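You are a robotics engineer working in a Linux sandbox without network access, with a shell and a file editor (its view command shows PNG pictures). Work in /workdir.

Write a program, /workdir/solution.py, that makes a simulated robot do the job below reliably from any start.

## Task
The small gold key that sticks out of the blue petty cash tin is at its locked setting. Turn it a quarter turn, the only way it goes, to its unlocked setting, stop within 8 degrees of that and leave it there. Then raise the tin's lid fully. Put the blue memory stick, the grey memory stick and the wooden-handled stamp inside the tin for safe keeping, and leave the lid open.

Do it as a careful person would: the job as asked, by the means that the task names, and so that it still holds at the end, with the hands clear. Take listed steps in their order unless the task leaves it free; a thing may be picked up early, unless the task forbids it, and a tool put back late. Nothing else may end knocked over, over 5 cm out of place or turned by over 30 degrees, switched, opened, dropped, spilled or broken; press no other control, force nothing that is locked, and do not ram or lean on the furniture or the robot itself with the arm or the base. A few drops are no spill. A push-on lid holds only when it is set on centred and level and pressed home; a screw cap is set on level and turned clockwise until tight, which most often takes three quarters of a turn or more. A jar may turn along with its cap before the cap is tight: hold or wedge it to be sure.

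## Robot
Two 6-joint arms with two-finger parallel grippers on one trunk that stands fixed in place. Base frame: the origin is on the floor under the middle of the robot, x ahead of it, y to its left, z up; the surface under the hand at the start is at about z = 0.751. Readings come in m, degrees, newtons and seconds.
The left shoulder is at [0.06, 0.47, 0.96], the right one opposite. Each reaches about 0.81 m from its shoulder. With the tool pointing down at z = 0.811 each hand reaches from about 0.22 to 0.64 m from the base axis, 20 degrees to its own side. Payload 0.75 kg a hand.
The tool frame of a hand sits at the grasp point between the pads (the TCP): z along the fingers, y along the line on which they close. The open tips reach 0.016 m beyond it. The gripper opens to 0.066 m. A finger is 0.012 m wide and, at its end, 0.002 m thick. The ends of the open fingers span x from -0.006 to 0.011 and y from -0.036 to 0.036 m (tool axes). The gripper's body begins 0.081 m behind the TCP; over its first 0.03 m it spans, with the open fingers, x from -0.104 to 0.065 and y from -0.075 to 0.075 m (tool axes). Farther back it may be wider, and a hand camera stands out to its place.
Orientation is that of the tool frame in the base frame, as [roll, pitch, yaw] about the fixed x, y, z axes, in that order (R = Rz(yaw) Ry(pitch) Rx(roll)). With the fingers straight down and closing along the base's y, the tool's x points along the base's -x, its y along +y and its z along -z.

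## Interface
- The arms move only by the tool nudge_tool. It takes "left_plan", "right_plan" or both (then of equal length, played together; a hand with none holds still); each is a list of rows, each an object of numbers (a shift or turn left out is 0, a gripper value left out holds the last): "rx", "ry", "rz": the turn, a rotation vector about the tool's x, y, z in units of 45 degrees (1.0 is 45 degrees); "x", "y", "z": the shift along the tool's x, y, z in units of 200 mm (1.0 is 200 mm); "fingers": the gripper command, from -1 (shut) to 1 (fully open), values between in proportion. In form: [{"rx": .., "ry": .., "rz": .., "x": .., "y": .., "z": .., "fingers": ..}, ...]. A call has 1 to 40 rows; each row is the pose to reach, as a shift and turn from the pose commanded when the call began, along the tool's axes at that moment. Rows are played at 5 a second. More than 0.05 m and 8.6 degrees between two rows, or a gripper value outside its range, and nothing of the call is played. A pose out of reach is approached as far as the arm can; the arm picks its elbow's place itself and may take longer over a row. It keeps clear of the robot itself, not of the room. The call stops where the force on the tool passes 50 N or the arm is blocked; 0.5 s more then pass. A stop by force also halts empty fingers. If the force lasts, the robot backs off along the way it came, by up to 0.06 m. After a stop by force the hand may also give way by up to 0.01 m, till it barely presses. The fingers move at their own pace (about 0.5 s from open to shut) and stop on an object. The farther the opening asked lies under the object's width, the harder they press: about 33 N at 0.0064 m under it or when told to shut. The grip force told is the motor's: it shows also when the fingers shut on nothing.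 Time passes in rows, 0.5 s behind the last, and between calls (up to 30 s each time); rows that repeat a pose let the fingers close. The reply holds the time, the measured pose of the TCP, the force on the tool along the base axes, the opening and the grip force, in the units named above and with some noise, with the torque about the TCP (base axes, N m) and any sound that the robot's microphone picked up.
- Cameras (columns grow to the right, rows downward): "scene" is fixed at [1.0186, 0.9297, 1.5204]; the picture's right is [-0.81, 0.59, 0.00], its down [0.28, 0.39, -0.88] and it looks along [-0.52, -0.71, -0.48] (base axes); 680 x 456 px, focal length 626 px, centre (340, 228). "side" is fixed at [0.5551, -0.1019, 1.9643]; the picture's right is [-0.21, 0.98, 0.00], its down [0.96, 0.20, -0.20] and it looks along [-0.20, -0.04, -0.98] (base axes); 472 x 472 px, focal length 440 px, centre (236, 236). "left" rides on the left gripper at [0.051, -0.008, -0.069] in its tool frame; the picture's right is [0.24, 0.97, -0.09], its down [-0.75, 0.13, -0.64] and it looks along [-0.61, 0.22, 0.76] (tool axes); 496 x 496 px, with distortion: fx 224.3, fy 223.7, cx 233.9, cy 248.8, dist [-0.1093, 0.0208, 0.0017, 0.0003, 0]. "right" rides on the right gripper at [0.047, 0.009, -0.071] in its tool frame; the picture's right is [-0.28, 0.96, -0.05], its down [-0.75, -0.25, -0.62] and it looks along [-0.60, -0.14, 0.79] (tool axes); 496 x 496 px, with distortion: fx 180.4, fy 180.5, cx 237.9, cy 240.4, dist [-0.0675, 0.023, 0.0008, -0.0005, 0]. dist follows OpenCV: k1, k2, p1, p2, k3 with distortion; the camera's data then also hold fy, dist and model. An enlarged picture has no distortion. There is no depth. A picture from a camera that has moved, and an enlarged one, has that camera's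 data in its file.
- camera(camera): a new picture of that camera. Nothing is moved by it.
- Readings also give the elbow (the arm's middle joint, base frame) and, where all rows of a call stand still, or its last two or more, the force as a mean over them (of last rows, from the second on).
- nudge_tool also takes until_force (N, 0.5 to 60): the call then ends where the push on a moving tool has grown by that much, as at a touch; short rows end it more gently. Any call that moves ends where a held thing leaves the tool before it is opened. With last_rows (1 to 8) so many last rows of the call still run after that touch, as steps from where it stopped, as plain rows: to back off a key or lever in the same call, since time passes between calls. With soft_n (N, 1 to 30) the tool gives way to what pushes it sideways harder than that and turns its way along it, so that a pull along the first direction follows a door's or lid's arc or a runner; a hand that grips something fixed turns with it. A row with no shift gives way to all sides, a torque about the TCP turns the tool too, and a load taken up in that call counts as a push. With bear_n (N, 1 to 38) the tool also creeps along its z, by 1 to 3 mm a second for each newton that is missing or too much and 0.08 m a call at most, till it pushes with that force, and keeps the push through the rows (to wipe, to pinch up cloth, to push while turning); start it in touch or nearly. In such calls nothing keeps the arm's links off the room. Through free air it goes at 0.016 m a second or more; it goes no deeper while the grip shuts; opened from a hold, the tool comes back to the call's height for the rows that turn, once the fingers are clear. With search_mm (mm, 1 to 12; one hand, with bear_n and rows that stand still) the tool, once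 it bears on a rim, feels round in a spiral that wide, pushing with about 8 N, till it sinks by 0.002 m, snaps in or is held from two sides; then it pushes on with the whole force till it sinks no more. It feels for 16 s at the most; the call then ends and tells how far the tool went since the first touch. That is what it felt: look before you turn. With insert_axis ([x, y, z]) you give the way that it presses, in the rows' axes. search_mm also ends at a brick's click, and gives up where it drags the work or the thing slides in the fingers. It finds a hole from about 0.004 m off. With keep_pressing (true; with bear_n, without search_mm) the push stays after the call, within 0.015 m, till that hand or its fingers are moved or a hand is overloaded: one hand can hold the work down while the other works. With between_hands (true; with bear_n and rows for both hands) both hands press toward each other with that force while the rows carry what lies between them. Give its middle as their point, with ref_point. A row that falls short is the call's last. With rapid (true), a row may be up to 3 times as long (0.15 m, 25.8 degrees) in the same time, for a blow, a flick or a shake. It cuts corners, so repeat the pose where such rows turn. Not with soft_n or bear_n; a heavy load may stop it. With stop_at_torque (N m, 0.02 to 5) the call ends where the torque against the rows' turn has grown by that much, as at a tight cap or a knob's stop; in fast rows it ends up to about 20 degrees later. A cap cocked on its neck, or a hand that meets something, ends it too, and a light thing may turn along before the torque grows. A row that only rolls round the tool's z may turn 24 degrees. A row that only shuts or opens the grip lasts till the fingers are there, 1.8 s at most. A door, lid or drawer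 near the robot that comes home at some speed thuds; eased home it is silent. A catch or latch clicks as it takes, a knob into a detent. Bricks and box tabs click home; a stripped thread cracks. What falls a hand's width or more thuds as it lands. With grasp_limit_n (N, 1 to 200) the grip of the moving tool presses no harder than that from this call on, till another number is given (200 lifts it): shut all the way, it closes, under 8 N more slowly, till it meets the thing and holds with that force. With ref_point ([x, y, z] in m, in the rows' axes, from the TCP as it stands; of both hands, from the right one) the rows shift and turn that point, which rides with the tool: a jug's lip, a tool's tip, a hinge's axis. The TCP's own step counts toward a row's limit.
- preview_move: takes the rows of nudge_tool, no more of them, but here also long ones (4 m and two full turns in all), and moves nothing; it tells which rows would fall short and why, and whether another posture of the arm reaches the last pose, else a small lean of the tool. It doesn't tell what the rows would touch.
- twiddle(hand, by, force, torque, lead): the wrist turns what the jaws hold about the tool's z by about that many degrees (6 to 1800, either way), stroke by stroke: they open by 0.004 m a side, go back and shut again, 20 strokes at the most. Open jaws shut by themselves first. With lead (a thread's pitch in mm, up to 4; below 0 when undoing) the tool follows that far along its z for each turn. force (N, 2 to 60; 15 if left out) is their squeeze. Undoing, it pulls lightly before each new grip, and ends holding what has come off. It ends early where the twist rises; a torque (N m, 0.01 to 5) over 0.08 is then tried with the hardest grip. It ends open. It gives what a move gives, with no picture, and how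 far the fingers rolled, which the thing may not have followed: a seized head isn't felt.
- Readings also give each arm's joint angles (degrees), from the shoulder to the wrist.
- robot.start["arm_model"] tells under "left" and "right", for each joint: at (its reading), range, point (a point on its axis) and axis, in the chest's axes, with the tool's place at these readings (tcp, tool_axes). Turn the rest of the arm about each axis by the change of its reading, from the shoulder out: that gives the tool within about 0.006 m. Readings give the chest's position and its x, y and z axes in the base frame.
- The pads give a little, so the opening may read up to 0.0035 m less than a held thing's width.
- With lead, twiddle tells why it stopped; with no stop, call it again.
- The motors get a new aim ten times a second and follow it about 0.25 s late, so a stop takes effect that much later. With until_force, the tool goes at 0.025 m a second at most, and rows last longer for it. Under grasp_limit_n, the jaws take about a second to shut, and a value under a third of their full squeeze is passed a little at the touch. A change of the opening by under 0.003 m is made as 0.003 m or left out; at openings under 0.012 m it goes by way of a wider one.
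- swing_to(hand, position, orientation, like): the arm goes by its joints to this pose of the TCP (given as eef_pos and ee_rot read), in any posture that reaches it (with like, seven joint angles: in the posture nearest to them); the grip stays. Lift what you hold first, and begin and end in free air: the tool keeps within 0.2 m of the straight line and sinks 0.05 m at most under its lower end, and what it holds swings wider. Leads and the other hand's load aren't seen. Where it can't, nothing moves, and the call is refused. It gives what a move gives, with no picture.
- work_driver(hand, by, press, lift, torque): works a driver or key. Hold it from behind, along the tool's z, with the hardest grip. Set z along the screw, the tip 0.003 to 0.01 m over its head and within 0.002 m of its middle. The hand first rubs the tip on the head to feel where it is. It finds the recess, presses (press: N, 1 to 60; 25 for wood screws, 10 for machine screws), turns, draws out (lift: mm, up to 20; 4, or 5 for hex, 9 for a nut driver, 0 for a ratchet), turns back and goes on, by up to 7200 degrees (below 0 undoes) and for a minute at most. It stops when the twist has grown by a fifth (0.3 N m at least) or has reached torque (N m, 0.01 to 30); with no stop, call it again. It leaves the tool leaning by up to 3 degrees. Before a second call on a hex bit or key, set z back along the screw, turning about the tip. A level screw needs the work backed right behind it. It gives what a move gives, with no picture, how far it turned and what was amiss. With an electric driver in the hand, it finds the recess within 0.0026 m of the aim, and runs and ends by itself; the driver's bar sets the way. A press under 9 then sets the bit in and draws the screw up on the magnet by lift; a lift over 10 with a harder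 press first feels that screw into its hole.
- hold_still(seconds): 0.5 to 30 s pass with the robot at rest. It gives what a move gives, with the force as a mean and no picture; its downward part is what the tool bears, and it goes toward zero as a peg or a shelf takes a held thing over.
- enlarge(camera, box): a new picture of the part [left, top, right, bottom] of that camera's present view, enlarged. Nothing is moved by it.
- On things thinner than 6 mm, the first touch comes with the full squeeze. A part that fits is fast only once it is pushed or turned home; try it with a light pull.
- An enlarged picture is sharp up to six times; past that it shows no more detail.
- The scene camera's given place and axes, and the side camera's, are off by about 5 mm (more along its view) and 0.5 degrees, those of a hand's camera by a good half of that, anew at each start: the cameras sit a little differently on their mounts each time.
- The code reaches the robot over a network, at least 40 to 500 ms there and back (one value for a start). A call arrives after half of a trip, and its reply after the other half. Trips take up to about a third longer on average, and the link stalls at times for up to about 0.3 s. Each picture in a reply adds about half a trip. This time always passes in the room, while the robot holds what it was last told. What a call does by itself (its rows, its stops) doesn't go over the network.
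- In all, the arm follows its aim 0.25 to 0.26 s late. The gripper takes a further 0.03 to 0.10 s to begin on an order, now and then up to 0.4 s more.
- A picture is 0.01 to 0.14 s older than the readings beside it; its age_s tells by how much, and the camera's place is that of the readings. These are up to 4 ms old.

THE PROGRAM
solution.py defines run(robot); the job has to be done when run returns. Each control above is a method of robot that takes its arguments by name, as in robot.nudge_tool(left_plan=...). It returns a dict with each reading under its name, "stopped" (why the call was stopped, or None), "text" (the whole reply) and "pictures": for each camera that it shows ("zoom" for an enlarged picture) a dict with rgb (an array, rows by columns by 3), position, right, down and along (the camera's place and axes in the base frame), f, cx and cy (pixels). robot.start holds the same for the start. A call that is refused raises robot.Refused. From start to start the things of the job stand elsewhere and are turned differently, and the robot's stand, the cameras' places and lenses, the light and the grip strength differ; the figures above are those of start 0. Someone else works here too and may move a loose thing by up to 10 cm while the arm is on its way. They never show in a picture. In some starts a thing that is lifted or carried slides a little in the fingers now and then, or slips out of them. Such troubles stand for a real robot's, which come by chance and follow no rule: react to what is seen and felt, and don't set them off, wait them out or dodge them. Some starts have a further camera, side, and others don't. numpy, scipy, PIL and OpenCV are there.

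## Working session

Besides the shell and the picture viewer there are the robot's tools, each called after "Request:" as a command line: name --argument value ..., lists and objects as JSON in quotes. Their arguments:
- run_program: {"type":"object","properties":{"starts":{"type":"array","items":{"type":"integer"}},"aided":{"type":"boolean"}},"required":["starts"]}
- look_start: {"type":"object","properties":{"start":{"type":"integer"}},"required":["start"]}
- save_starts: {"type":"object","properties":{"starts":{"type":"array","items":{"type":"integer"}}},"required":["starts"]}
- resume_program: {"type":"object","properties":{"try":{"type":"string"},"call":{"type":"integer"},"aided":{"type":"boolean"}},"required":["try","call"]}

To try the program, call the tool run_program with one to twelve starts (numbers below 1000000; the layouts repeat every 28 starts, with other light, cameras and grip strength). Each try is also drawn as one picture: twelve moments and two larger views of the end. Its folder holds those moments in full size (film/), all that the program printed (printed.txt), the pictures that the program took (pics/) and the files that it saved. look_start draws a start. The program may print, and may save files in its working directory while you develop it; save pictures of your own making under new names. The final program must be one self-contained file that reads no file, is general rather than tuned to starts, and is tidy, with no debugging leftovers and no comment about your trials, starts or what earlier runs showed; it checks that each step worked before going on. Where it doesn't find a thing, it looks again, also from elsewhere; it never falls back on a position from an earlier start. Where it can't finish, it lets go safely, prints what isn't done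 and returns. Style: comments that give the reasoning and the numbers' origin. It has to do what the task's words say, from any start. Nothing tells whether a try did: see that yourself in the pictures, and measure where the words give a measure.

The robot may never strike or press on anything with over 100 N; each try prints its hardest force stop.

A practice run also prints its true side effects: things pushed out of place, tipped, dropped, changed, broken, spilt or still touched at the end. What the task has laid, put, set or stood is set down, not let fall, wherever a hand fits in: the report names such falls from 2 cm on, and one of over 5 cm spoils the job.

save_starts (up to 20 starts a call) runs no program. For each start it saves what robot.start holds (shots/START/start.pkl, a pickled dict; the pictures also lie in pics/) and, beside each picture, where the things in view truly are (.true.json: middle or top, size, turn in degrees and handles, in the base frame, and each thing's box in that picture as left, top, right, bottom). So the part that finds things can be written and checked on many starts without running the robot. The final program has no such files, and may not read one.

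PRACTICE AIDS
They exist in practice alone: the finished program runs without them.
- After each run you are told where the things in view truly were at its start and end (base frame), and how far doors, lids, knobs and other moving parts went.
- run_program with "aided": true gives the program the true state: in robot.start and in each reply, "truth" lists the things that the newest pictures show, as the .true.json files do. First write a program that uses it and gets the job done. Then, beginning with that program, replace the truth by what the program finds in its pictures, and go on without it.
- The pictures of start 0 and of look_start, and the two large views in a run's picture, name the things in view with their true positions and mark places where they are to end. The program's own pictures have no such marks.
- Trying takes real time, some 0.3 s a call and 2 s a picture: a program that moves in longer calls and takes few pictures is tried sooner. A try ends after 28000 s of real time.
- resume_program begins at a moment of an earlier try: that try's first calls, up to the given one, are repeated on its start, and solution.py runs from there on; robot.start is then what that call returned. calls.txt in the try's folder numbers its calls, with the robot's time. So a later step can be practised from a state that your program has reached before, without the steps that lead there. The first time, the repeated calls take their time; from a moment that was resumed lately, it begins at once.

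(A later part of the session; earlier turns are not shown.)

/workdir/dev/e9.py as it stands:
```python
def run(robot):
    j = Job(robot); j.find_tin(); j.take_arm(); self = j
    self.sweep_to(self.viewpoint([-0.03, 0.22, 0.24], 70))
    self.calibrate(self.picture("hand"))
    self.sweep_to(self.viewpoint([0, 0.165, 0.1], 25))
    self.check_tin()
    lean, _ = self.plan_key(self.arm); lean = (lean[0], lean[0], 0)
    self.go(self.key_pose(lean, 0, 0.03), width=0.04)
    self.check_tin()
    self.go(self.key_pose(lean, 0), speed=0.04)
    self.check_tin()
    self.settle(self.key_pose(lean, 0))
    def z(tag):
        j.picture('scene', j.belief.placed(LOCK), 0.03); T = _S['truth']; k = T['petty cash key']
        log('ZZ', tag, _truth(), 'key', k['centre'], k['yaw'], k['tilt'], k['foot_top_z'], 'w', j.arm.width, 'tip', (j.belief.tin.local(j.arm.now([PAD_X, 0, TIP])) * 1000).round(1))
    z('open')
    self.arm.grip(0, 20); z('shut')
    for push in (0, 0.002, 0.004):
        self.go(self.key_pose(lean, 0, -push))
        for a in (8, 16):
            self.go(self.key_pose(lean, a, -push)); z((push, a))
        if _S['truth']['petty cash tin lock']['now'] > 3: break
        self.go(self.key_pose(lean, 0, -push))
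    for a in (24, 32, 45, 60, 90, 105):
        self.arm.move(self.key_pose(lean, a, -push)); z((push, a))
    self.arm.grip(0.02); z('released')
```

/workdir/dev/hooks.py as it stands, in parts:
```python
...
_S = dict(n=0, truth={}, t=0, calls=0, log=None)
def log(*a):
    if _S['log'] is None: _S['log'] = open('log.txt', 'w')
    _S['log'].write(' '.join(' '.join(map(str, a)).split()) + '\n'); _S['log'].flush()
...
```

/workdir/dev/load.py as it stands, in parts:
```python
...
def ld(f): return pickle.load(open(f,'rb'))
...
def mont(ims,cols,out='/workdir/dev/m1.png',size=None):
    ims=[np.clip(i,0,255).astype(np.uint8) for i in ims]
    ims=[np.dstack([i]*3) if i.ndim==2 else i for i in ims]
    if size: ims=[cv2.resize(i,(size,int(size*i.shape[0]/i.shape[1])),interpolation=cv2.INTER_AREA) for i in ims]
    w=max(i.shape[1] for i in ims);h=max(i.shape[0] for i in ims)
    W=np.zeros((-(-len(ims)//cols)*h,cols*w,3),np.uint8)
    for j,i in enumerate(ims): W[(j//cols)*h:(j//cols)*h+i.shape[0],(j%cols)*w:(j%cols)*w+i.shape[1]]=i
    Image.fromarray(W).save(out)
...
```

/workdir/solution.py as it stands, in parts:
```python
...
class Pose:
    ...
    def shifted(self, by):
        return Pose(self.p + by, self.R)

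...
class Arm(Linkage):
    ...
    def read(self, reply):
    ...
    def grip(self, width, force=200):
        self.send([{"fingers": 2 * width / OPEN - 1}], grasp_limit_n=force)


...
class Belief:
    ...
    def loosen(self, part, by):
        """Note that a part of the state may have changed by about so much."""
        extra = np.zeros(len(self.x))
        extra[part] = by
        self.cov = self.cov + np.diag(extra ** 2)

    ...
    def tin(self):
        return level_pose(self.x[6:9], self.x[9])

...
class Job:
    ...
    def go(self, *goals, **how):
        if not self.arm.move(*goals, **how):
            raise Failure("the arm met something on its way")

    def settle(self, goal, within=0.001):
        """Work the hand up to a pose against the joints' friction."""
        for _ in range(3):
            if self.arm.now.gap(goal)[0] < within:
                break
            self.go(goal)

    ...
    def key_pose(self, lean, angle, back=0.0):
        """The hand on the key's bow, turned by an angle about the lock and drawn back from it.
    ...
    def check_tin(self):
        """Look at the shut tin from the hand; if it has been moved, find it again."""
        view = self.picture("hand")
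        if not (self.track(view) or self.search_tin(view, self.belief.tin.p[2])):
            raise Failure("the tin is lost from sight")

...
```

Request:
run_program --starts '[23,40]' --aided true

```text
start 23: the program ran to its end; ended at 57 s after 50 calls; force stops 0; side effects: cash key is still touched; picture: runs/012_start23/film.png
truly, at the start (base frame, m): petty cash tin lock middle [0.475, 0.123, 0.894], turned to 0.0 degrees (shut 0.0, open 90.0); petty cash tin lid middle [0.482, 0.053, 0.936], turned to -0.0 degrees (shut 0.0, open 105.0); backup memory stick middle [0.36, 0.204, 0.759], turned 97.0 degrees; archive memory stick middle [0.638, 0.209, 0.759], turned 93.0 degrees; petty cash tin middle [0.482, 0.05, 0.886], turned -174.0 degrees; paid stamp middle [0.299, 0.275, 0.794], turned -129.0 degrees; petty cash key middle [0.472, 0.141, 0.892], turned -174.0 degrees; laptop lid middle [0.555, -0.568, 0.881], turned to 116.3 degrees (shut 0.0, open 116.0)
truly, at the end (base frame, m): petty cash tin lock middle [0.468, 0.117, 0.894], turned to 0.0 degrees (shut 0.0, open 90.0); petty cash tin lid middle [0.478, 0.047, 0.936], turned to -0.0 degrees (shut 0.0, open 105.0); backup memory stick middle [0.36, 0.204, 0.759], turned 97.0 degrees; archive memory stick middle [0.638, 0.209, 0.759], turned 93.0 degrees; petty cash tin middle [0.478, 0.044, 0.886], turned -172.0 degrees; paid stamp middle [0.299, 0.275, 0.794], turned -129.0 degrees; petty cash key middle [0.465, 0.134, 0.892], turned -172.0 degrees; ream of paper middle [0.497, 0.015, 0.833], turned -171.0 degrees; ream of paper middle [0.497, 0.015, 0.781], turned -173.0 degrees; pen pot middle [0.749, 0.319, 0.807], turned 174.0 degrees; water glass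 middle [0.809, 0.188, 0.8], turned 119.0 degrees; laptop lid middle [0.555, -0.568, 0.881], turned to 116.3 degrees (shut 0.0, open 116.0); water bottle middle [0.833, 0.36, 0.862], turned 92.0 degrees; lid middle [0.833, 0.36, 0.965], turned 92.0 degrees; mug middle [0.914, 0.106, 0.807], turned 55.0 degrees
truly, parts that move: petty cash tin lock turns from 0 (shut) to 90 (open) degrees: 0 at the start, 0 to 0.5 on the way, 0 at the end; petty cash tin lid turns from 0 (shut) to 105 (open) degrees: -0 at the start, -0 to -0 on the way, -0 at the end; laptop lid turns from 0 (shut) to 116 (open) degrees: 116.3 at the start, 116.3 to 116.3 on the way, 116.3 at the end

start 40: the program ran to its end; ended at 44 s after 46 calls; force stops 0; side effects: the hand isn't clear of cash box lid; picture: runs/012_start40/film.png
truly, at the start (base frame, m): petty cash tin lid middle [0.461, 0.307, 0.925], turned to -0.0 degrees (shut 0.0, open 105.0); backup memory stick middle [0.283, 0.383, 0.749], turned 130.0 degrees; archive memory stick middle [0.492, 0.542, 0.749], turned 123.0 degrees; petty cash tin middle [0.462, 0.305, 0.875], turned -136.0 degrees; paid stamp middle [0.232, 0.331, 0.784], turned -33.0 degrees; petty cash key middle [0.399, 0.37, 0.881], turned -136.0 degrees; ream of paper middle [0.466, 0.285, 0.823], turned -139.0 degrees
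truly, at the end (base frame, m): petty cash tin lock middle [0.421, 0.352, 0.883], turned to 0.0 degrees (shut 0.0, open 90.0); petty cash tin lid middle [0.468, 0.299, 0.925], turned to -0.0 degrees (shut 0.0, open 105.0); backup memory stick middle [0.283, 0.383, 0.749], turned 130.0 degrees; archive memory stick middle [0.492, 0.542, 0.749], turned 123.0 degrees; petty cash tin middle [0.47, 0.297, 0.875], turned -138.0 degrees; paid stamp middle [0.232, 0.331, 0.784], turned -33.0 degrees; petty cash key middle [0.409, 0.365, 0.881], turned 46.0 degrees; ream of paper middle [0.466, 0.285, 0.823], turned -139.0 degrees; coin middle [0.487, 0.279, 0.854], turned -169.0 degrees; coin middle [0.518, 0.312, 0.854], turned 143.0 degrees; coin middle [0.429, 0.229, 0.854], turned -75.0 degrees; coin middle [0.547, 0.328, 0.854], turned 96.0 degrees; ream of paper middle [0.466, 0.285, 0.771], turned -141.0 degrees; water bottle middle [0.532, 0.71, 0.851], turned 160.0 degrees; lid middle [0.532, 0.71, 0.955], turned 160.0 degrees; water glass middle [0.66, 0.687, 0.792], turned 83.0 degrees
truly, parts that move: petty cash tin lid turns from 0 (shut) to 105 (open) degrees: -0 at the start, -0 to -0 on the way, -0 at the end; petty cash tin lock turns from 0 (shut) to 90 (open) degrees: 0 at the start, 0 to 0.4 on the way, 0 at the end
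```

```bash
cd /workdir; grep -h -E "^(ZZ|!!)" runs/012_*/log.txt
```

```text
ZZ open TRUE [0.482, 0.05] 0.859 6.0 tilt0 lid -0.0 lock 0.0 key [0.472, 0.141, 0.892] -174.0 90 [0.881, 0.903] w 0.04 tip [-0.6 90.7 34.1]
ZZ shut TRUE [0.482, 0.05] 0.859 6.0 tilt0 lid -0.0 lock -0.0 key [0.472, 0.141, 0.892] -174.0 90 [0.881, 0.903] w 0.0008 tip [-0.2 90.8 32.8]
ZZ (0, 8) TRUE [0.482, 0.05] 0.859 6.0 tilt0 lid -0.0 lock 0.1 key [0.472, 0.141, 0.892] -173.0 90 [0.881, 0.903] w 0.0008 tip [-0.5 91. 32.7]
ZZ (0, 16) TRUE [0.482, 0.05] 0.859 6.0 tilt0 lid -0.0 lock 0.2 key [0.472, 0.141, 0.892] -174.0 90 [0.881, 0.903] w 0.0008 tip [-0.2 91.3 32.8]
ZZ (0.002, 8) TRUE [0.482, 0.049] 0.859 6.0 tilt0 lid -0.0 lock 0.1 key [0.473, 0.14, 0.892] -173.0 90 [0.881, 0.903] w 0.0008 tip [ 0.4 90.4 32.9]
ZZ (0.002, 16) TRUE [0.482, 0.049] 0.859 6.0 tilt0 lid -0.0 lock 0.2 key [0.473, 0.14, 0.892] -174.0 90 [0.881, 0.903] w 0.0008 tip [ 0.3 89.9 33. ]
ZZ (0.004, 8) TRUE [0.483, 0.047] 0.859 6.0 tilt0 lid -0.0 lock 0.1 key [0.474, 0.138, 0.892] -173.0 90 [0.881, 0.903] w 0.0008 tip [ 0.9 88. 33. ]
ZZ (0.004, 16) TRUE [0.482, 0.047] 0.859 6.0 tilt0 lid -0.0 lock 0.2 key [0.473, 0.138, 0.892] -174.0 90 [0.881, 0.903] w 0.0008 tip [ 0.2 88. 33.1]
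ZZ (0.004, 24) TRUE [0.482, 0.047] 0.859 6.0 tilt0 lid -0.0 lock 0.3 key [0.472, 0.137, 0.893] -173.0 89 [0.882, 0.904] w 0.0013 tip [-0.7 87.7 33.1]
ZZ (0.004, 32) TRUE [0.482, 0.047] 0.859 6.0 tilt0 lid -0.0 lock 0.5 key [0.472, 0.137, 0.893] -173.0 89 [0.882, 0.903] w 0.0018 tip [-0.1 87.4 33.4]
ZZ (0.004, 45) TRUE [0.481, 0.045] 0.859 7.0 tilt0 lid -0.0 lock 0.5 key [0.471, 0.136, 0.892] -174.0 90 [0.883, 0.901] w 0.0023 tip [ 1. 87.3 34.8]
ZZ (0.004, 60) TRUE [0.48, 0.044] 0.859 7.0 tilt0 lid -0.0 lock 0.4 key [0.468, 0.134, 0.89] -176.0 96 [0.878, 0.903] w 0.0039 tip [ 1.9 87.9 37.4]
!! nudge_tool stopped in row 6 (left hand): the held thing left the tool; the commanded pose is now the measured one []
ZZ (0.004, 90) TRUE [0.478, 0.044] 0.859 8.0 tilt0 lid -0.0 lock 0.0 key [0.465, 0.134, 0.891] -172.0 93 [0.879, 0.904] w 0.0 tip [ 2.5 89. 35.4]
ZZ (0.004, 105) TRUE [0.478, 0.044] 0.859 8.0 tilt0 lid -0.0 lock 0.0 key [0.465, 0.134, 0.892] -172.0 92 [0.88, 0.903] w 0.0 tip [ 2.5 88.4 34.3]
ZZ released TRUE [0.478, 0.044] 0.859 8.0 tilt0 lid -0.0 lock 0.0 key [0.465, 0.134, 0.892] -172.0 92 [0.88, 0.903] w 0.0198 tip [ 2.1 88.3 33.8]
ZZ open TRUE [0.462, 0.305] 0.849 44.0 tilt0 lid -0.0 lock 0.0 key [0.399, 0.37, 0.881] -136.0 90 [0.87, 0.892] w 0.0399 tip [ 0.2 92. 33.1]
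ZZ shut TRUE [0.462, 0.305] 0.849 44.0 tilt0 lid -0.0 lock -0.0 key [0.399, 0.37, 0.881] -136.0 90 [0.87, 0.892] w 0.0013 tip [-0.2 91.1 31.6]
ZZ (0, 8) TRUE [0.462, 0.305] 0.849 44.0 tilt0 lid -0.0 lock 0.0 key [0.398, 0.371, 0.882] -136.0 90 [0.87, 0.893] w 0.0013 tip [-0.5 92.4 31.6]
ZZ (0, 16) TRUE [0.462, 0.305] 0.849 44.0 tilt0 lid -0.0 lock 0.1 key [0.398, 0.371, 0.882] -136.0 90 [0.871, 0.893] w 0.0013 tip [-0.6 92.3 31.9]
ZZ (0.002, 8) TRUE [0.463, 0.305] 0.849 44.0 tilt0 lid -0.0 lock 0.0 key [0.399, 0.37, 0.882] -136.0 90 [0.87, 0.893] w 0.0013 tip [-0.5 90.6 31.7]
ZZ (0.002, 16) TRUE [0.463, 0.305] 0.849 44.0 tilt0 lid -0.0 lock 0.0 key [0.399, 0.37, 0.882] -136.0 90 [0.871, 0.893] w 0.0013 tip [-0.5 90.5 32.1]
ZZ (0.004, 8) TRUE [0.464, 0.303] 0.849 44.0 tilt0 lid -0.0 lock 0.0 key [0.4, 0.369, 0.882] -136.0 90 [0.87, 0.893] w 0.0013 tip [-0.7 89.1 31.8]
ZZ (0.004, 16) TRUE [0.464, 0.303] 0.849 44.0 tilt0 lid -0.0 lock 0.0 key [0.401, 0.368, 0.882] -136.0 89 [0.871, 0.893] w 0.0013 tip [-0.8 88.8 31.7]
ZZ (0.004, 24) TRUE [0.464, 0.303] 0.849 44.0 tilt0 lid -0.0 lock 0.3 key [0.401, 0.368, 0.882] -135.0 88 [0.871, 0.893] w 0.002 tip [-1. 88.2 32.2]
ZZ (0.004, 32) TRUE [0.464, 0.302] 0.849 44.0 tilt0 lid -0.0 lock 0.4 key [0.401, 0.368, 0.882] -135.0 87 [0.871, 0.893] w 0.0023 tip [-2. 88.2 32. ]
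ZZ (0.004, 45) TRUE [0.466, 0.303] 0.849 42.0 tilt0 lid -0.0 lock 0.4 key [0.406, 0.371, 0.883] -134.0 86 [0.873, 0.893] w 0.0023 tip [-0.1 88.9 30.2]
ZZ (0.004, 60) TRUE [0.467, 0.301] 0.849 42.0 tilt0 lid -0.0 lock 0.3 key [0.406, 0.369, 0.882] -137.0 89 [0.875, 0.888] w 0.002 tip [-0.9 89.4 29.9]
ZZ (0.004, 90) TRUE [0.468, 0.298] 0.849 42.0 tilt0 lid -0.0 lock 0.2 key [0.407, 0.366, 0.881] -155.0 90 [0.88, 0.883] w 0.0013 tip [-1.1 88.6 33. ]
ZZ (0.004, 105) TRUE [0.47, 0.298] 0.849 42.0 tilt0 lid -0.0 lock 0.0 key [0.409, 0.365, 0.881] 46.0 91 [0.877, 0.886] w 0.002 tip [ 0. 88.2 33.9]
ZZ released TRUE [0.47, 0.297] 0.849 42.0 tilt0 lid -0.0 lock 0.0 key [0.409, 0.365, 0.881] 46.0 91 [0.877, 0.886] w 0.0201 tip [ 0.1 88.3 33.5]
```

```bash
cd /workdir; python3 - <<'EOF'
s=open('dev/e9.py').read(); i=s.index("    for push in")
open('dev/e9.py','w').write(s[:i]+'''    for a in (-8, -16, -24, 0, 8, 16, 24):
        self.go(self.key_pose(lean, a)); z(a)
''')
EOF
cat src/*.py dev/e9.py dev/hooks.py > solution.py
```

```text
(no output)
```

Request:
run_program --starts '[23,0]' --aided true

```text
start 23: the program ran to its end; ended at 36 s after 31 calls; force stops 0; side effects: cash key is still touched; picture: runs/013_start23/film.png
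truly, at the start (base frame, m): petty cash tin lock middle [0.475, 0.123, 0.894], turned to 0.0 degrees (shut 0.0, open 90.0); petty cash tin lid middle [0.482, 0.053, 0.936], turned to -0.0 degrees (shut 0.0, open 105.0); backup memory stick middle [0.36, 0.204, 0.759], turned 97.0 degrees; archive memory stick middle [0.638, 0.209, 0.759], turned 93.0 degrees; petty cash tin middle [0.482, 0.05, 0.886], turned -174.0 degrees; paid stamp middle [0.299, 0.275, 0.794], turned -129.0 degrees; petty cash key middle [0.472, 0.141, 0.892], turned -174.0 degrees; laptop lid middle [0.555, -0.568, 0.881], turned to 116.3 degrees (shut 0.0, open 116.0)
truly, at the end (base frame, m): petty cash tin lid middle [0.481, 0.052, 0.936], turned to -0.0 degrees (shut 0.0, open 105.0); backup memory stick middle [0.36, 0.204, 0.759], turned 97.0 degrees; archive memory stick middle [0.638, 0.209, 0.759], turned 93.0 degrees; petty cash tin middle [0.482, 0.05, 0.886], turned -174.0 degrees; paid stamp middle [0.299, 0.275, 0.794], turned -129.0 degrees; petty cash key middle [0.472, 0.14, 0.893], turned -173.0 degrees; ream of paper middle [0.497, 0.015, 0.833], turned -171.0 degrees; ream of paper middle [0.497, 0.015, 0.781], turned -173.0 degrees; pen pot middle [0.749, 0.319, 0.807], turned 174.0 degrees; water glass middle [0.809, 0.188, 0.8], turned 119.0 degrees; laptop lid middle [0.555, -0.568, 0.881], turned to 116.3 degrees (shut 0.0, open 116.0); water bottle middle [0.833, 0.36, 0.862], turned 92.0 degrees; lid middle [0.833, 0.36, 0.965], turned 92.0 degrees
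truly, parts that move: petty cash tin lock turns from 0 (shut) to 90 (open) degrees: 0 at the start, 0 to 0.4 on the way, 0.4 at the end; petty cash tin lid turns from 0 (shut) to 105 (open) degrees: -0 at the start, -0 to -0 on the way, -0 at the end; laptop lid turns from 0 (shut) to 116 (open) degrees: 116.3 at the start, 116.3 to 116.3 on the way, 116.3 at the end

start 0: the program ran to its end; ended at 28 s after 28 calls; force stops 0; side effects: cash key is still touched; picture: runs/013_start0/film.png
truly, at the start (base frame, m): petty cash tin lock middle [0.529, 0.09, 0.889], turned to 0.0 degrees (shut 0.0, open 90.0); petty cash tin lid middle [0.535, 0.02, 0.931], turned to -0.0 degrees (shut 0.0, open 105.0); backup memory stick middle [0.429, 0.224, 0.755], turned 93.0 degrees; archive memory stick middle [0.678, 0.212, 0.755], turned 91.0 degrees; petty cash tin middle [0.535, 0.017, 0.881], turned -174.0 degrees; paid stamp middle [0.303, 0.22, 0.79], turned 86.0 degrees; petty cash key middle [0.527, 0.108, 0.888], turned -174.0 degrees; laptop lid middle [0.553, -0.583, 0.876], turned to 116.3 degrees (shut 0.0, open 116.0)
truly, at the end (base frame, m): petty cash tin lock middle [0.528, 0.091, 0.889], turned to 0.8 degrees (shut 0.0, open 90.0); petty cash tin lid middle [0.535, 0.02, 0.931], turned to -0.0 degrees (shut 0.0, open 105.0); backup memory stick middle [0.429, 0.224, 0.755], turned 93.0 degrees; archive memory stick middle [0.678, 0.212, 0.755], turned 91.0 degrees; petty cash tin middle [0.535, 0.018, 0.881], turned -174.0 degrees; paid stamp middle [0.303, 0.22, 0.79], turned 86.0 degrees; petty cash key middle [0.526, 0.108, 0.888], turned -174.0 degrees; coin middle [0.524, 0.047, 0.86], turned -80.0 degrees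; coin middle [0.568, 0.046, 0.86], turned -127.0 degrees; coin middle [0.611, 0.055, 0.86], turned -174.0 degrees; coin middle [0.448, 0.039, 0.86], turned 14.0 degrees; ream of paper middle [0.533, 0.002, 0.829], turned -175.0 degrees; ream of paper middle [0.533, 0.002, 0.777], turned -177.0 degrees; water bottle middle [0.819, 0.279, 0.857], turned 144.0 degrees; lid middle [0.819, 0.279, 0.961], turned 144.0 degrees; mug middle [0.863, 0.072, 0.801], turned -160.0 degrees
truly, parts that move: petty cash tin lock turns from 0 (shut) to 90 (open) degrees: 0 at the start, 0 to 0.8 on the way, 0.8 at the end; petty cash tin lid turns from 0 (shut) to 105 (open) degrees: -0 at the start, -0 to -0 on the way, -0 at the end; laptop lid turns from 0 (shut) to 116 (open) degrees: 116.3 at the start, 116.3 to 116.3 on the way, 116.3 at the end
```

```bash
cd /workdir; grep -E "^(ZZ|!!)" runs/013_*/log.txt | cut -c10-
```

```text
start0/log.txt:ZZ open TRUE [0.535, 0.017] 0.855 6.0 tilt0 lid -0.0 lock 0.0 key [0.527, 0.108, 0.888] -174.0 90 [0.877, 0.899] w 0.04 tip [ 0.2 91.6 33.8]
start0/log.txt:ZZ shut TRUE [0.536, 0.017] 0.855 5.0 tilt0 lid -0.0 lock -0.0 key [0.527, 0.108, 0.888] -175.0 90 [0.877, 0.899] w 0.0014 tip [ 0.7 90.6 33.5]
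start0/log.txt:ZZ -8 TRUE [0.536, 0.017] 0.855 6.0 tilt0 lid -0.0 lock -0.0 key [0.527, 0.108, 0.888] -174.0 90 [0.877, 0.899] w 0.0014 tip [-0.1 91.1 33.4]
start0/log.txt:ZZ -16 TRUE [0.536, 0.017] 0.855 6.0 tilt0 lid -0.0 lock -0.0 key [0.527, 0.108, 0.888] -174.0 90 [0.877, 0.899] w 0.0014 tip [-0.5 91.1 33.6]
start0/log.txt:ZZ -24 TRUE [0.535, 0.017] 0.855 6.0 tilt0 lid -0.0 lock -0.0 key [0.526, 0.108, 0.888] -174.0 90 [0.877, 0.898] w 0.0017 tip [-1. 91.5 33.3]
start0/log.txt:ZZ 0 TRUE [0.535, 0.018] 0.855 6.0 tilt0 lid -0.0 lock 0.1 key [0.526, 0.108, 0.888] -174.0 90 [0.877, 0.899] w 0.0011 tip [-1.1 92.1 33.2]
start0/log.txt:ZZ 8 TRUE [0.535, 0.018] 0.855 6.0 tilt0 lid -0.0 lock 0.1 key [0.526, 0.108, 0.888] -174.0 90 [0.877, 0.899] w 0.0011 tip [-0.6 92.2 33.3]
start0/log.txt:ZZ 16 TRUE [0.535, 0.018] 0.855 6.0 tilt0 lid -0.0 lock 0.3 key [0.526, 0.108, 0.888] -174.0 90 [0.877, 0.899] w 0.0011 tip [-0.4 92.1 33.2]
start0/log.txt:ZZ 24 TRUE [0.535, 0.018] 0.855 6.0 tilt0 lid -0.0 lock 0.8 key [0.526, 0.108, 0.888] -174.0 90 [0.877, 0.898] w 0.0014 tip [-0.2 92. 33.1]
start23/log.txt:ZZ open TRUE [0.482, 0.05] 0.859 6.0 tilt0 lid -0.0 lock 0.0 key [0.472, 0.141, 0.892] -174.0 90 [0.881, 0.903] w 0.04 tip [-0.7 90.7 32.8]
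start23/log.txt:ZZ shut TRUE [0.482, 0.05] 0.859 6.0 tilt0 lid -0.0 lock 0.0 key [0.472, 0.141, 0.892] -174.0 90 [0.881, 0.903] w 0.0008 tip [-0.4 91.2 31.7]
start23/log.txt:ZZ -8 TRUE [0.482, 0.05] 0.859 6.0 tilt0 lid -0.0 lock -0.0 key [0.472, 0.141, 0.892] -174.0 90 [0.881, 0.903] w 0.0008 tip [-0.3 91.2 31.7]
start23/log.txt:ZZ -16 TRUE [0.482, 0.05] 0.859 6.0 tilt0 lid -0.0 lock -0.0 key [0.472, 0.141, 0.892] -174.0 90 [0.881, 0.903] w 0.0008 tip [-0.5 91.6 31.5]
start23/log.txt:ZZ -24 TRUE [0.481, 0.05] 0.859 6.0 tilt0 lid -0.0 lock -0.0 key [0.471, 0.14, 0.892] -174.0 89 [0.882, 0.903] w 0.0013 tip [-2. 91.2 31.8]
start23/log.txt:ZZ 0 TRUE [0.481, 0.05] 0.859 6.0 tilt0 lid -0.0 lock 0.1 key [0.472, 0.14, 0.893] -174.0 89 [0.881, 0.904] w 0.001 tip [-1.2 91. 31.9]
start23/log.txt:ZZ 8 TRUE [0.481, 0.05] 0.859 6.0 tilt0 lid -0.0 lock 0.1 key [0.471, 0.14, 0.893] -174.0 89 [0.881, 0.904] w 0.001 tip [-1.4 91.1 32. ]
start23/log.txt:ZZ 16 TRUE [0.481, 0.05] 0.859 6.0 tilt0 lid -0.0 lock 0.2 key [0.471, 0.14, 0.893] -174.0 89 [0.881, 0.904] w 0.001 tip [-1.3 91. 32.2]
start23/log.txt:ZZ 24 TRUE [0.481, 0.05] 0.859 6.0 tilt0 lid -0.0 lock 0.4 key [0.472, 0.14, 0.893] -173.0 88 [0.882, 0.904] w 0.0013 tip [-1.1 91. 32.2]
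```

```bash
cd /workdir; for r in 003_start0 004_start0 005_start31 007_start9 007_start23; do echo == $r; grep -n -E "grip\(|key \+ n \* 0.01|rot\(n" runs/$r/solution.py | grep -v def | head -5| cut -c1-170; cat runs/$r/printed.txt runs/$r/log.txt 2>/dev/null | grep -E "turn|shut|lock|click" | sed -E 's/p=\[[^]]*\]//; s/q=\[[^]]*\]//; s/F=\[[^]]*\]//; s/err_mm=\[[^]]*\]//; s/  +/ /g' | cut -c1-170 | head -9; done
```

```text
== 003_start0
 ["left joints allow a turn about the tool's z of: [30.0, -310.0]"]
left joints allow a turn about the tool's z of: [30.0, -310.0]
 ["left joints allow a turn about the tool's z of: [30.0, -310.0]"]
== 004_start0
96:    settle(a, key + n * 0.016, R)
102:        a.move(R=rot(n, 15) @ a.cR, turn=5); a.show('turn%d' % k)
 ["left joints allow a turn about the tool's z of: [30.0, -310.0]"]
 ["left joints allow a turn about the tool's z of: [30.0, -310.0]"]
z1 lock 0.0 lid -0.0 tin [0.535, 0.017, 0.881] -174.0 key [0.527, 0.108, 0.888]
[shut] t=14.5 errR=[-0.1 0.8 -0.7] T=[-0.15 0.05 -0.01] w=0.0014 gf=17.6 stop=None pics=[]
 ["left joints allow a turn about the tool's z of: [30.0, -310.0]"]
[turn0] t=16.0 errR=[-0.2 0.8 -0.1] T=[-0.05 -0.11 0.07] w=0.0014 gf=17.4 stop=None pics=[]
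 ["left joints allow a turn about the tool's z of: [50.0, -300.0]"]
zt0 lock 0.2 lid -0.0 tin [0.536, 0.017, 0.881] -175.0 key [0.527, 0.108, 0.888]
[turn1] t=17.9 errR=[-0. 0.7 -0.4] T=[ 0.07 -0.07 0.05] w=0.0014 gf=14.9 stop=None pics=[]
== 005_start31
== 007_start9
129:    a.move(key + n * 0.016, step=0.008, width=0.03); a.show('at')
131:    a.grip(0, grasp_limit_n=25); a.show('shut')
132:    a.move(R=rot(n, 90) @ R); a.show('turn')
134:    a.move(R=rot(n, 106) @ R); a.show('turn')
136:    R1 = rot(n, 90) @ R
shut_scene lock 0.0 lid -0.0 tin [0.442, -0.011, 0.873] -177.0 0
shut_side lock 0.0 lid -0.0 tin [0.442, -0.011, 0.873] -177.0 0
[shut] t=9.5 errR=[-0.2 -0.1 0. ] T=[-0.1 -0.01 -0.21] w=0.0011 gf=27.7 stop=None []
[turn] t=14.0 errR=[0.9 0.5 0.6] T=[ 0.12 -0.09 -0.04] w=0.0015 gf=27.4 stop=None []
zt lock 77.4 lid -0.0 tin [0.44, -0.012, 0.873] -176.0 0
[turn] t=15.6 errR=[1. 0.6 0.8] T=[-0.45 -0.19 -0.33] w=0.0015 gf=28.0 stop=None []
zt lock 90.0 lid -0.0 tin [0.441, -0.012, 0.873] -176.0 0
z30 lock 90.0 lid 24.5 tin [0.447, -0.035, 0.873] -175.0 0
z60 lock 90.0 lid 46.7 tin [0.437, -0.064, 0.873] -164.0 0
== 007_start23
129:    a.move(key + n * 0.016, step=0.008, width=0.03); a.show('at')
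131:    a.grip(0, grasp_limit_n=25); a.show('shut')
132:    a.move(R=rot(n, 90) @ R); a.show('turn')
134:    a.move(R=rot(n, 106) @ R); a.show('turn')
136:    R1 = rot(n, 90) @ R
shut_scene lock 0.0 lid -0.0 tin [0.482, 0.05, 0.886] -174.0 0
shut_side lock 0.0 lid -0.0 tin [0.482, 0.05, 0.886] -174.0 0
[shut] t=12.2 errR=[ 0.3 -0.2 -0. ] T=[-0.29 -0.06 -0.25] w=0.0008 gf=33.0 stop=None []
[turn] t=16.7 errR=[0.5 0.1 0.6] T=[ 0.14 -0.13 -0.02] w=0.0008 gf=32.8 stop=None []
zt lock 0.2 lid -0.0 tin [0.491, 0.048, 0.886] -174.0 0
[turn] t=18.7 errR=[0.5 0.1 0.3] T=[-0.03 -0.03 0.16] w=0.0018 gf=32.2 stop=None []
zt lock -0.0 lid -0.0 tin [0.49, 0.049, 0.886] -175.0 0
z30 lock 0.0 lid -0.0 tin [0.491, 0.027, 0.886] -174.0 0
z60 lock 0.0 lid -0.0 tin [0.491, 0.027, 0.886] -174.0 0
```

```bash
cd /workdir; python3 - <<'EOF'
exec(open('/workdir/dev/load.py').read())
fs=[f'/workdir/runs/012_start23/v{k:02d}.pkl' for k in(7,15,16,17,18,21)]+[f'/workdir/runs/013_start0/v{k:02d}.pkl' for k in (7,15)]
mont([ld(f)['pic']['rgb'] for f in fs],4,size=480)
EOF
```

```text
(no output)
```

View /workdir/dev/m1.png

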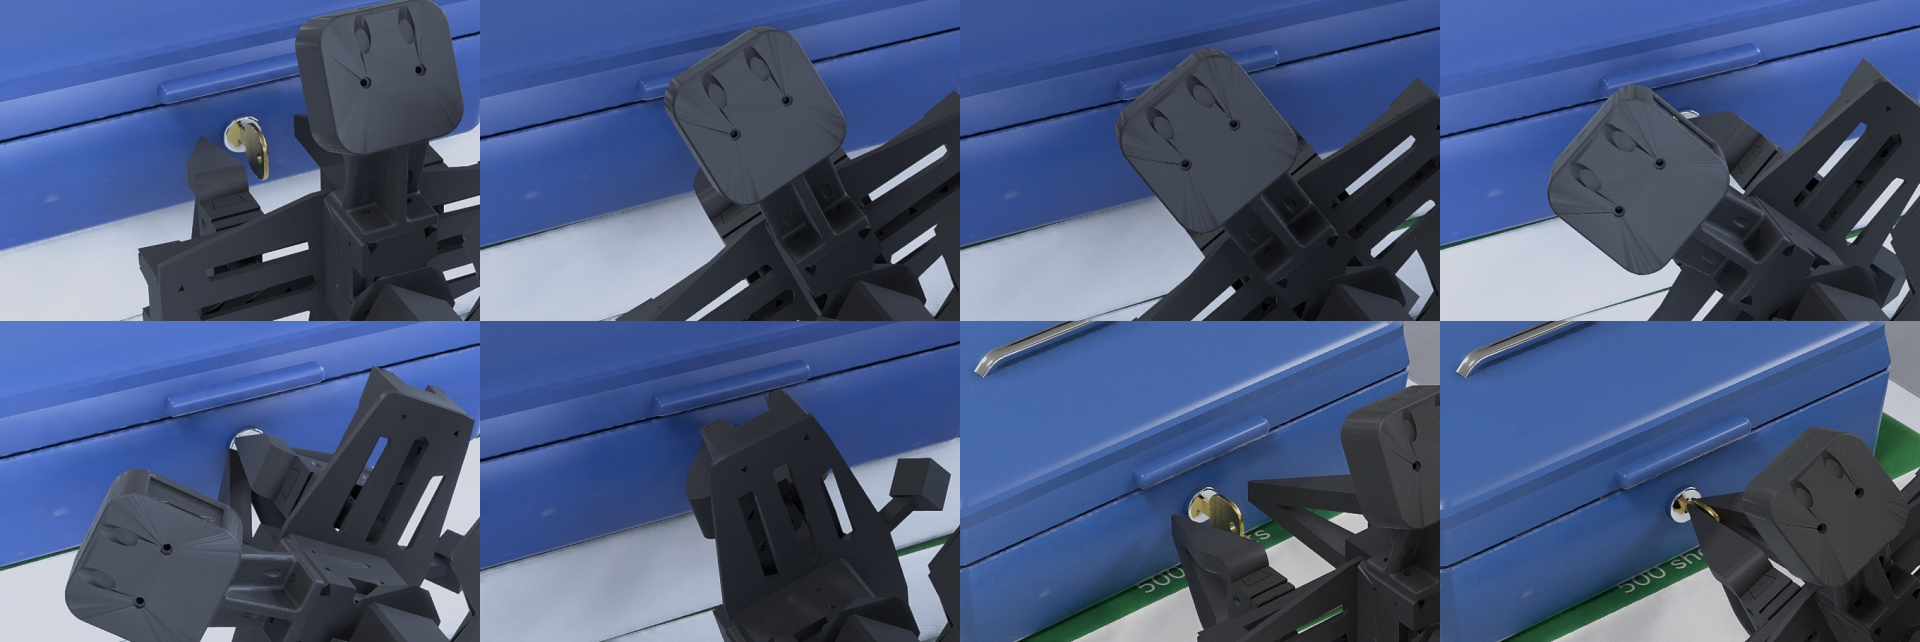

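```bash
cd /workdir; cat runs/004_start0/printed.txt | grep -E "^\[turn|^z|heard|^\[back|^\[open" | sed -E 's/q=\[[^]]*\]//; s/F=\[[^]]*\]//; s/errR=\[[^]]*\]//; s/  +/ /g; s/stop=None pics=..//; s/"left joints[^"]*"//' | cut -c1-170; grep -n "heard" runs/00[5-8]*/log.txt runs/00[5-8]*/printed.txt | cut -c1-60; grep -E "^\[pull|pivot|cash key" runs/008_start0/log.txt | cut -c1-200
```

```text
z1 lock 0.0 lid -0.0 tin [0.535, 0.017, 0.881] -174.0 key [0.527, 0.108, 0.888]
[turn0] t=16.0 p=[0.5258 0.1226 0.8874] err_mm=[-2.735 1.7499 -7.8 ] T=[-0.05 -0.11 0.07] w=0.0014 gf=17.4 
zt0 lock 0.2 lid -0.0 tin [0.536, 0.017, 0.881] -175.0 key [0.527, 0.108, 0.888]
[turn1] t=17.9 p=[0.5257 0.1226 0.8874] err_mm=[-2.835 1.7499 -7.8 ] T=[ 0.07 -0.07 0.05] w=0.0014 gf=14.9 
zt1 lock 15.5 lid -0.0 tin [0.536, 0.017, 0.881] -175.0 key [0.527, 0.108, 0.887]
[turn2] t=19.8 p=[0.5258 0.1224 0.8874] err_mm=[-2.735 1.5499 -7.8 ] T=[-0.14 -0.13 -0.41] w=0.0014 gf=15.1 
zt2 lock 30.5 lid -0.0 tin [0.536, 0.017, 0.881] -175.0 key [0.527, 0.107, 0.887]
[turn3] t=21.3 p=[0.5258 0.1223 0.8874] err_mm=[-2.735 1.4499 -7.8 ] T=[-0.26 -0.16 -0.5 ] w=0.0014 gf=15.2 
zt3 lock 45.4 lid -0.0 tin [0.536, 0.017, 0.881] -175.0 key [0.527, 0.107, 0.887]
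[turn4] t=22.8 p=[0.5259 0.1222 0.8877] err_mm=[-2.635 1.3499 -7.5 ] T=[-0.22 -0.15 -0.52] w=0.0014 gf=14.7 
zt4 lock 60.6 lid -0.0 tin [0.536, 0.017, 0.881] -175.0 key [0.527, 0.107, 0.887]
[turn5] t=24.2 p=[0.526 0.1221 0.8878] err_mm=[-2.535 1.2499 -7.4 ] T=[-0.25 -0.14 -0.46] w=0.0014 gf=14.7 
zt5 lock 75.9 lid -0.0 tin [0.536, 0.016, 0.881] -175.0 key [0.528, 0.107, 0.887]
[turn6] t=25.8 p=[0.5261 0.122 0.8879] err_mm=[-2.435 1.1499 -7.3 ] T=[-0.37 -0.18 -0.44] w=0.0014 gf=15.0 
zt6 lock 90.0 lid -0.0 tin [0.536, 0.016, 0.881] -175.0 key [0.528, 0.107, 0.887]
[open] t=27.7 p=[0.5256 0.122 0.8879] err_mm=[-2.935 1.1499 -7.3 ] T=[-0.31 -0.02 -0.14] w=0.0146 gf=0.0 
[back] t=29.6 p=[0.5201 0.1701 0.8696] err_mm=[ -3.4598 -0.502 -25.6 ] T=[0.24 0.08 0.38] w=0.0146 gf=0.0 
z2 lock 90.0 lid -0.0 tin [0.536, 0.017, 0.881] -175.0 key [0.528, 0.107, 0.888]
runs/007_start9/printed.txt:19:[lift65] t=31.3 p=[ 0.3781 -0
[pull1.0] t=10.7 p=[0.5246 0.1234 0.8892] err_mm=[-1.  -0.5  0.3] errR=[ 0.3  0.1 -0.1] q=[  18.   49.   88.  108.   74. -140.] F=[-14.5   2.8   5.2] T=[0.26 0.04 0.39] w=0.0011 gf=30.5 stop=None []
{'name': 'petty cash key', 'centre': [0.526, 0.109, 0.888], 'size': [0.002, 0.022, 0.042], 'yaw': -174.0, 'tilt': 89, 'foot_top_z': [0.877, 0.898]} [0.528, 0.087, 0.888]
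[pull2.0] t=20.2 p=[0.5252 0.1239 0.889 ] err_mm=[-0.3 -1.   0.1] errR=[ 0.  -0.1 -0. ] q=[  18.   49.   88.  108.   74. -140.] F=[15.9 -7.9 -9.1] T=[0.33 0.1  0.13] w=0.0011 gf=30.2 stop=None []
{'name': 'petty cash key', 'centre': [0.526, 0.109, 0.888], 'size': [0.002, 0.022, 0.042], 'yaw': -174.0, 'tilt': 90, 'foot_top_z': [0.877, 0.898]} [0.528, 0.088, 0.888]
[pull3.0] t=29.4 p=[0.5244 0.1244 0.8893] err_mm=[-1.  -1.5  0.4] errR=[ 0.4 -0.   0. ] q=[  18.   49.   88.  108.   74. -140.] F=[10.5 -5.5 -5.5] T=[-0.09 -0.02 -0.02] w=0.0011 gf=30.1 stop=None []
{'name': 'petty cash key', 'centre': [0.526, 0.109, 0.888], 'size': [0.002, 0.022, 0.042], 'yaw': -174.0, 'tilt': 90, 'foot_top_z': [0.877, 0.898]} [0.528, 0.088, 0.888]
[pull4.0] t=38.9 p=[0.524  0.1248 0.8889] err_mm=[-1.3 -2.1  0. ] errR=[ 0.3  0.  -0. ] q=[  18.   49.   88.  108.   74. -140.] F=[ 15.6  -8.2 -10.7] T=[-0.19  0.    0.12] w=0.0011 gf=30.1 stop=None [
{'name': 'petty cash key', 'centre': [0.525, 0.11, 0.888], 'size': [0.002, 0.022, 0.042], 'yaw': -174.0, 'tilt': 90, 'foot_top_z': [0.877, 0.898]} [0.527, 0.088, 0.888]
[pull-1.5] t=48.6 p=[0.5264 0.1231 0.8889] err_mm=[0.6 1.7 0. ] errR=[-0.1 -0.  -0.1] q=[  18.   50.   88.  108.   74. -140.] F=[-12.    8.    3.2] T=[-0.21 -0.08 -0.34] w=0.0011 gf=30.0 stop=None []
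{'name': 'petty cash key', 'centre': [0.527, 0.108, 0.888], 'size': [0.002, 0.022, 0.042], 'yaw': -175.0, 'tilt': 90, 'foot_top_z': [0.877, 0.898]} [0.529, 0.086, 0.888]
```

```bash
cd /workdir; python3 - <<'EOF'
s=open('dev/e9.py').read(); i=s.index("    def z(tag)")
open('dev/e9h.py','w').write(s[:i]+'''    def z(tag):
        r = robot.camera(camera='side'); T = _S['truth']; k = T['petty cash key']
        fresh = 'petty cash tin lock' in [t['name'] for t in r['truth']]
        if not fresh: r = robot.camera(camera=j.arm.side); fresh = 'petty cash tin lock' in [t['name'] for t in r['truth']]
        l = T['petty cash tin lock']
        log('ZZ', tag, 'lock', l['now'], '' if fresh else 'STALE', 'key', ((np.array(k['centre']) - l['pivot']) @ j.belief.tin.R * 1000).round(1), k['yaw'], k['tilt'], 'tin', T['petty cash tin']['centre'][:2], T['petty cash tin']['yaw'], 'w', j.arm.width)
        return l['now']
    def P(a, off=(0, 0, 0), pitch=0):
        return self.key_pose((lean[0] + pitch, lean[0] + pitch, 0), a).shifted(j.belief.tin.R @ np.array(off) / 1000)
    mv = j.arm.move
    def regrip(off=(0, 0, 0), w=0, f=200):
        j.arm.grip(0.03); j.belief.loosen(j.belief.TIN, [0.002, 0.002, 0, 1]); j.belief.loosen(12, 8); j.check_tin(); log('ZZ   key seen', round(j.belief.x[12], 1)); j.settle(P(0, off)); j.arm.grip(w, f)
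''')
open('dev/e9b.py','w').write('''    j.arm.grip(0.003); z('fork')
    for a in (15, 25, 32): mv(P(a)); z(('fork', a))
    mv(P(-25)); z('back'); mv(P(0))
    j.arm.grip(0.02); mv(P(0, (0, 30, 0))); j.arm.grip(0); mv(P(0, (0, 17, 0)), speed=0.02); z('pushed'); mv(P(0, (0, 30, 0))); j.arm.grip(0.03); mv(P(0))
    regrip(); mv(P(20)); z('after push'); mv(P(-18)); mv(P(0))
    for off in ((0, 0, 3), (0, 0, -3), (0, 3, 0)):
        regrip(); mv(P(0, off)); mv(P(20, off)); z(off); mv(P(-18)); mv(P(0))
    regrip((0, -5, 0)); mv(P(20, (0, -6, 0))); z('deep 20'); mv(P(28, (0, -6, 0))); z('deep 28'); mv(P(-18, (0, -5, 0))); mv(P(0, (0, -5, 0)))
    regrip((0, 6, 0)); mv(P(20, (0, 6, 0))); z('shallow 20'); mv(P(28, (0, 6, 0))); z('shallow 28'); mv(P(36, (0, 6, 0))); z('shallow 36')
''')
EOF
cat src/*.py dev/e9h.py dev/e9b.py dev/hooks.py > solution.py
```

```text
(no output)
```

Request:
run_program --starts '[23]' --aided true

```text
start 23: the program ran to its end; ended at 107 s after 91 calls; force stops 0; side effects: cash key is still touched; picture: runs/014_start23/film.png
truly, at the start (base frame, m): petty cash tin lock middle [0.475, 0.123, 0.894], turned to 0.0 degrees (shut 0.0, open 90.0); petty cash tin lid middle [0.482, 0.053, 0.936], turned to -0.0 degrees (shut 0.0, open 105.0); backup memory stick middle [0.36, 0.204, 0.759], turned 97.0 degrees; archive memory stick middle [0.638, 0.209, 0.759], turned 93.0 degrees; petty cash tin middle [0.482, 0.05, 0.886], turned -174.0 degrees; paid stamp middle [0.299, 0.275, 0.794], turned -129.0 degrees; petty cash key middle [0.472, 0.141, 0.892], turned -174.0 degrees; laptop lid middle [0.555, -0.568, 0.881], turned to 116.3 degrees (shut 0.0, open 116.0)
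truly, at the end (base frame, m): petty cash tin lock middle [0.473, 0.121, 0.894], turned to 0.5 degrees (shut 0.0, open 90.0); petty cash tin lid middle [0.481, 0.051, 0.936], turned to -0.0 degrees (shut 0.0, open 105.0); backup memory stick middle [0.36, 0.204, 0.759], turned 97.0 degrees; archive memory stick middle [0.638, 0.209, 0.759], turned 93.0 degrees; petty cash tin middle [0.482, 0.048, 0.886], turned -173.0 degrees; paid stamp middle [0.299, 0.275, 0.794], turned -129.0 degrees; petty cash key middle [0.471, 0.139, 0.893], turned -171.0 degrees; ream of paper middle [0.497, 0.015, 0.833], turned -171.0 degrees; ream of paper middle [0.497, 0.015, 0.781], turned -173.0 degrees; pen pot middle [0.749, 0.319, 0.807], turned 174.0 degrees; water glass middle [0.809, 0.188, 0.8], turned 119.0 degrees; laptop lid middle [0.555, -0.568, 0.881], turned to 116.3 degrees (shut 0.0, open 116.0); water bottle middle [0.833, 0.36, 0.862], turned 92.0 degrees; lid middle [0.833, 0.36, 0.965], turned 92.0 degrees
truly, parts that move: petty cash tin lock turns from 0 (shut) to 90 (open) degrees: 0 at the start, 0 to 0.6 on the way, 0.5 at the end; petty cash tin lid turns from 0 (shut) to 105 (open) degrees: -0 at the start, -0 to -0 on the way, -0 at the end; laptop lid turns from 0 (shut) to 116 (open) degrees: 116.3 at the start, 116.3 to 116.3 on the way, 116.3 at the end
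```

```bash
cd /workdir; grep -hE "^(ZZ|!!)" runs/014_*/log.txt
```

```text
ZZ fork lock 0.0 key [-1. 21.2 0. ] -173.0 90 tin [0.482, 0.05] -174.0 w 0.0021
ZZ ('fork', 15) lock 0.1 key [-1. 21.2 0. ] -173.0 90 tin [0.482, 0.05] -174.0 w 0.0036
ZZ ('fork', 25) lock 0.1 key [ 0. 21.1 1. ] -173.0 89 tin [0.481, 0.05] -174.0 w 0.0039
!! nudge_tool stopped in row 2 (left hand): the held thing left the tool; the commanded pose is now the measured one []
ZZ ('fork', 32) lock 0.2 key [ 0. 21.1 1. ] -174.0 89 tin [0.482, 0.05] -174.0 w 0.0023
!! swing_to stopped (left hand): the held thing left the tool; the commanded pose is now the measured one []
!! nudge_tool stopped in row 1 (left hand): the held thing left the tool; the commanded pose is now the measured one []
ZZ back lock 0.4 key [ 0. 21.1 0. ] -174.0 90 tin [0.482, 0.05] -174.0 w 0.0047
!! nudge_tool stopped in row 1 (left hand): the held thing left the tool; the commanded pose is now the measured one []
ZZ pushed lock 0.0 key [ 0. 21.1 0. ] -174.0 90 tin [0.482, 0.049] -174.0 w 0.0
ZZ key seen 16.3
ZZ after push lock 0.3 key [-0.1 21.1 0. ] -174.0 90 tin [0.481, 0.049] -174.0 w 0.0008
ZZ key seen 8.3
ZZ (0, 0, 3) lock 0.3 key [-1. 21.2 0. ] -173.0 90 tin [0.48, 0.05] -173.0 w 0.0008
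ZZ key seen 7.2
ZZ (0, 0, -3) lock 0.2 key [-0.9 21.2 0. ] -174.0 90 tin [0.481, 0.049] -174.0 w 0.0008
ZZ key seen 8.6
ZZ (0, 3, 0) lock 0.2 key [ 0.1 21.1 0. ] -173.0 90 tin [0.479, 0.052] -173.0 w 0.0008
ZZ key seen 7.4
ZZ deep 20 lock 0.2 key [-0.9 21.2 0. ] -174.0 90 tin [0.48, 0.05] -174.0 w 0.0013
ZZ deep 28 lock 0.4 key [-1. 20.2 0. ] -173.0 90 tin [0.481, 0.049] -173.0 w 0.0021
ZZ key seen 7.8
ZZ shallow 20 lock 0.3 key [-0.7 21.2 0. ] -173.0 90 tin [0.48, 0.049] -173.0 w 0.0008
ZZ shallow 28 lock 0.5 key [-0.7 21.2 1. ] -172.0 89 tin [0.48, 0.048] -173.0 w 0.001
ZZ shallow 36 lock 0.6 key [ 0.3 21.1 1. ] -171.0 87 tin [0.482, 0.048] -173.0 w 0.0013
```

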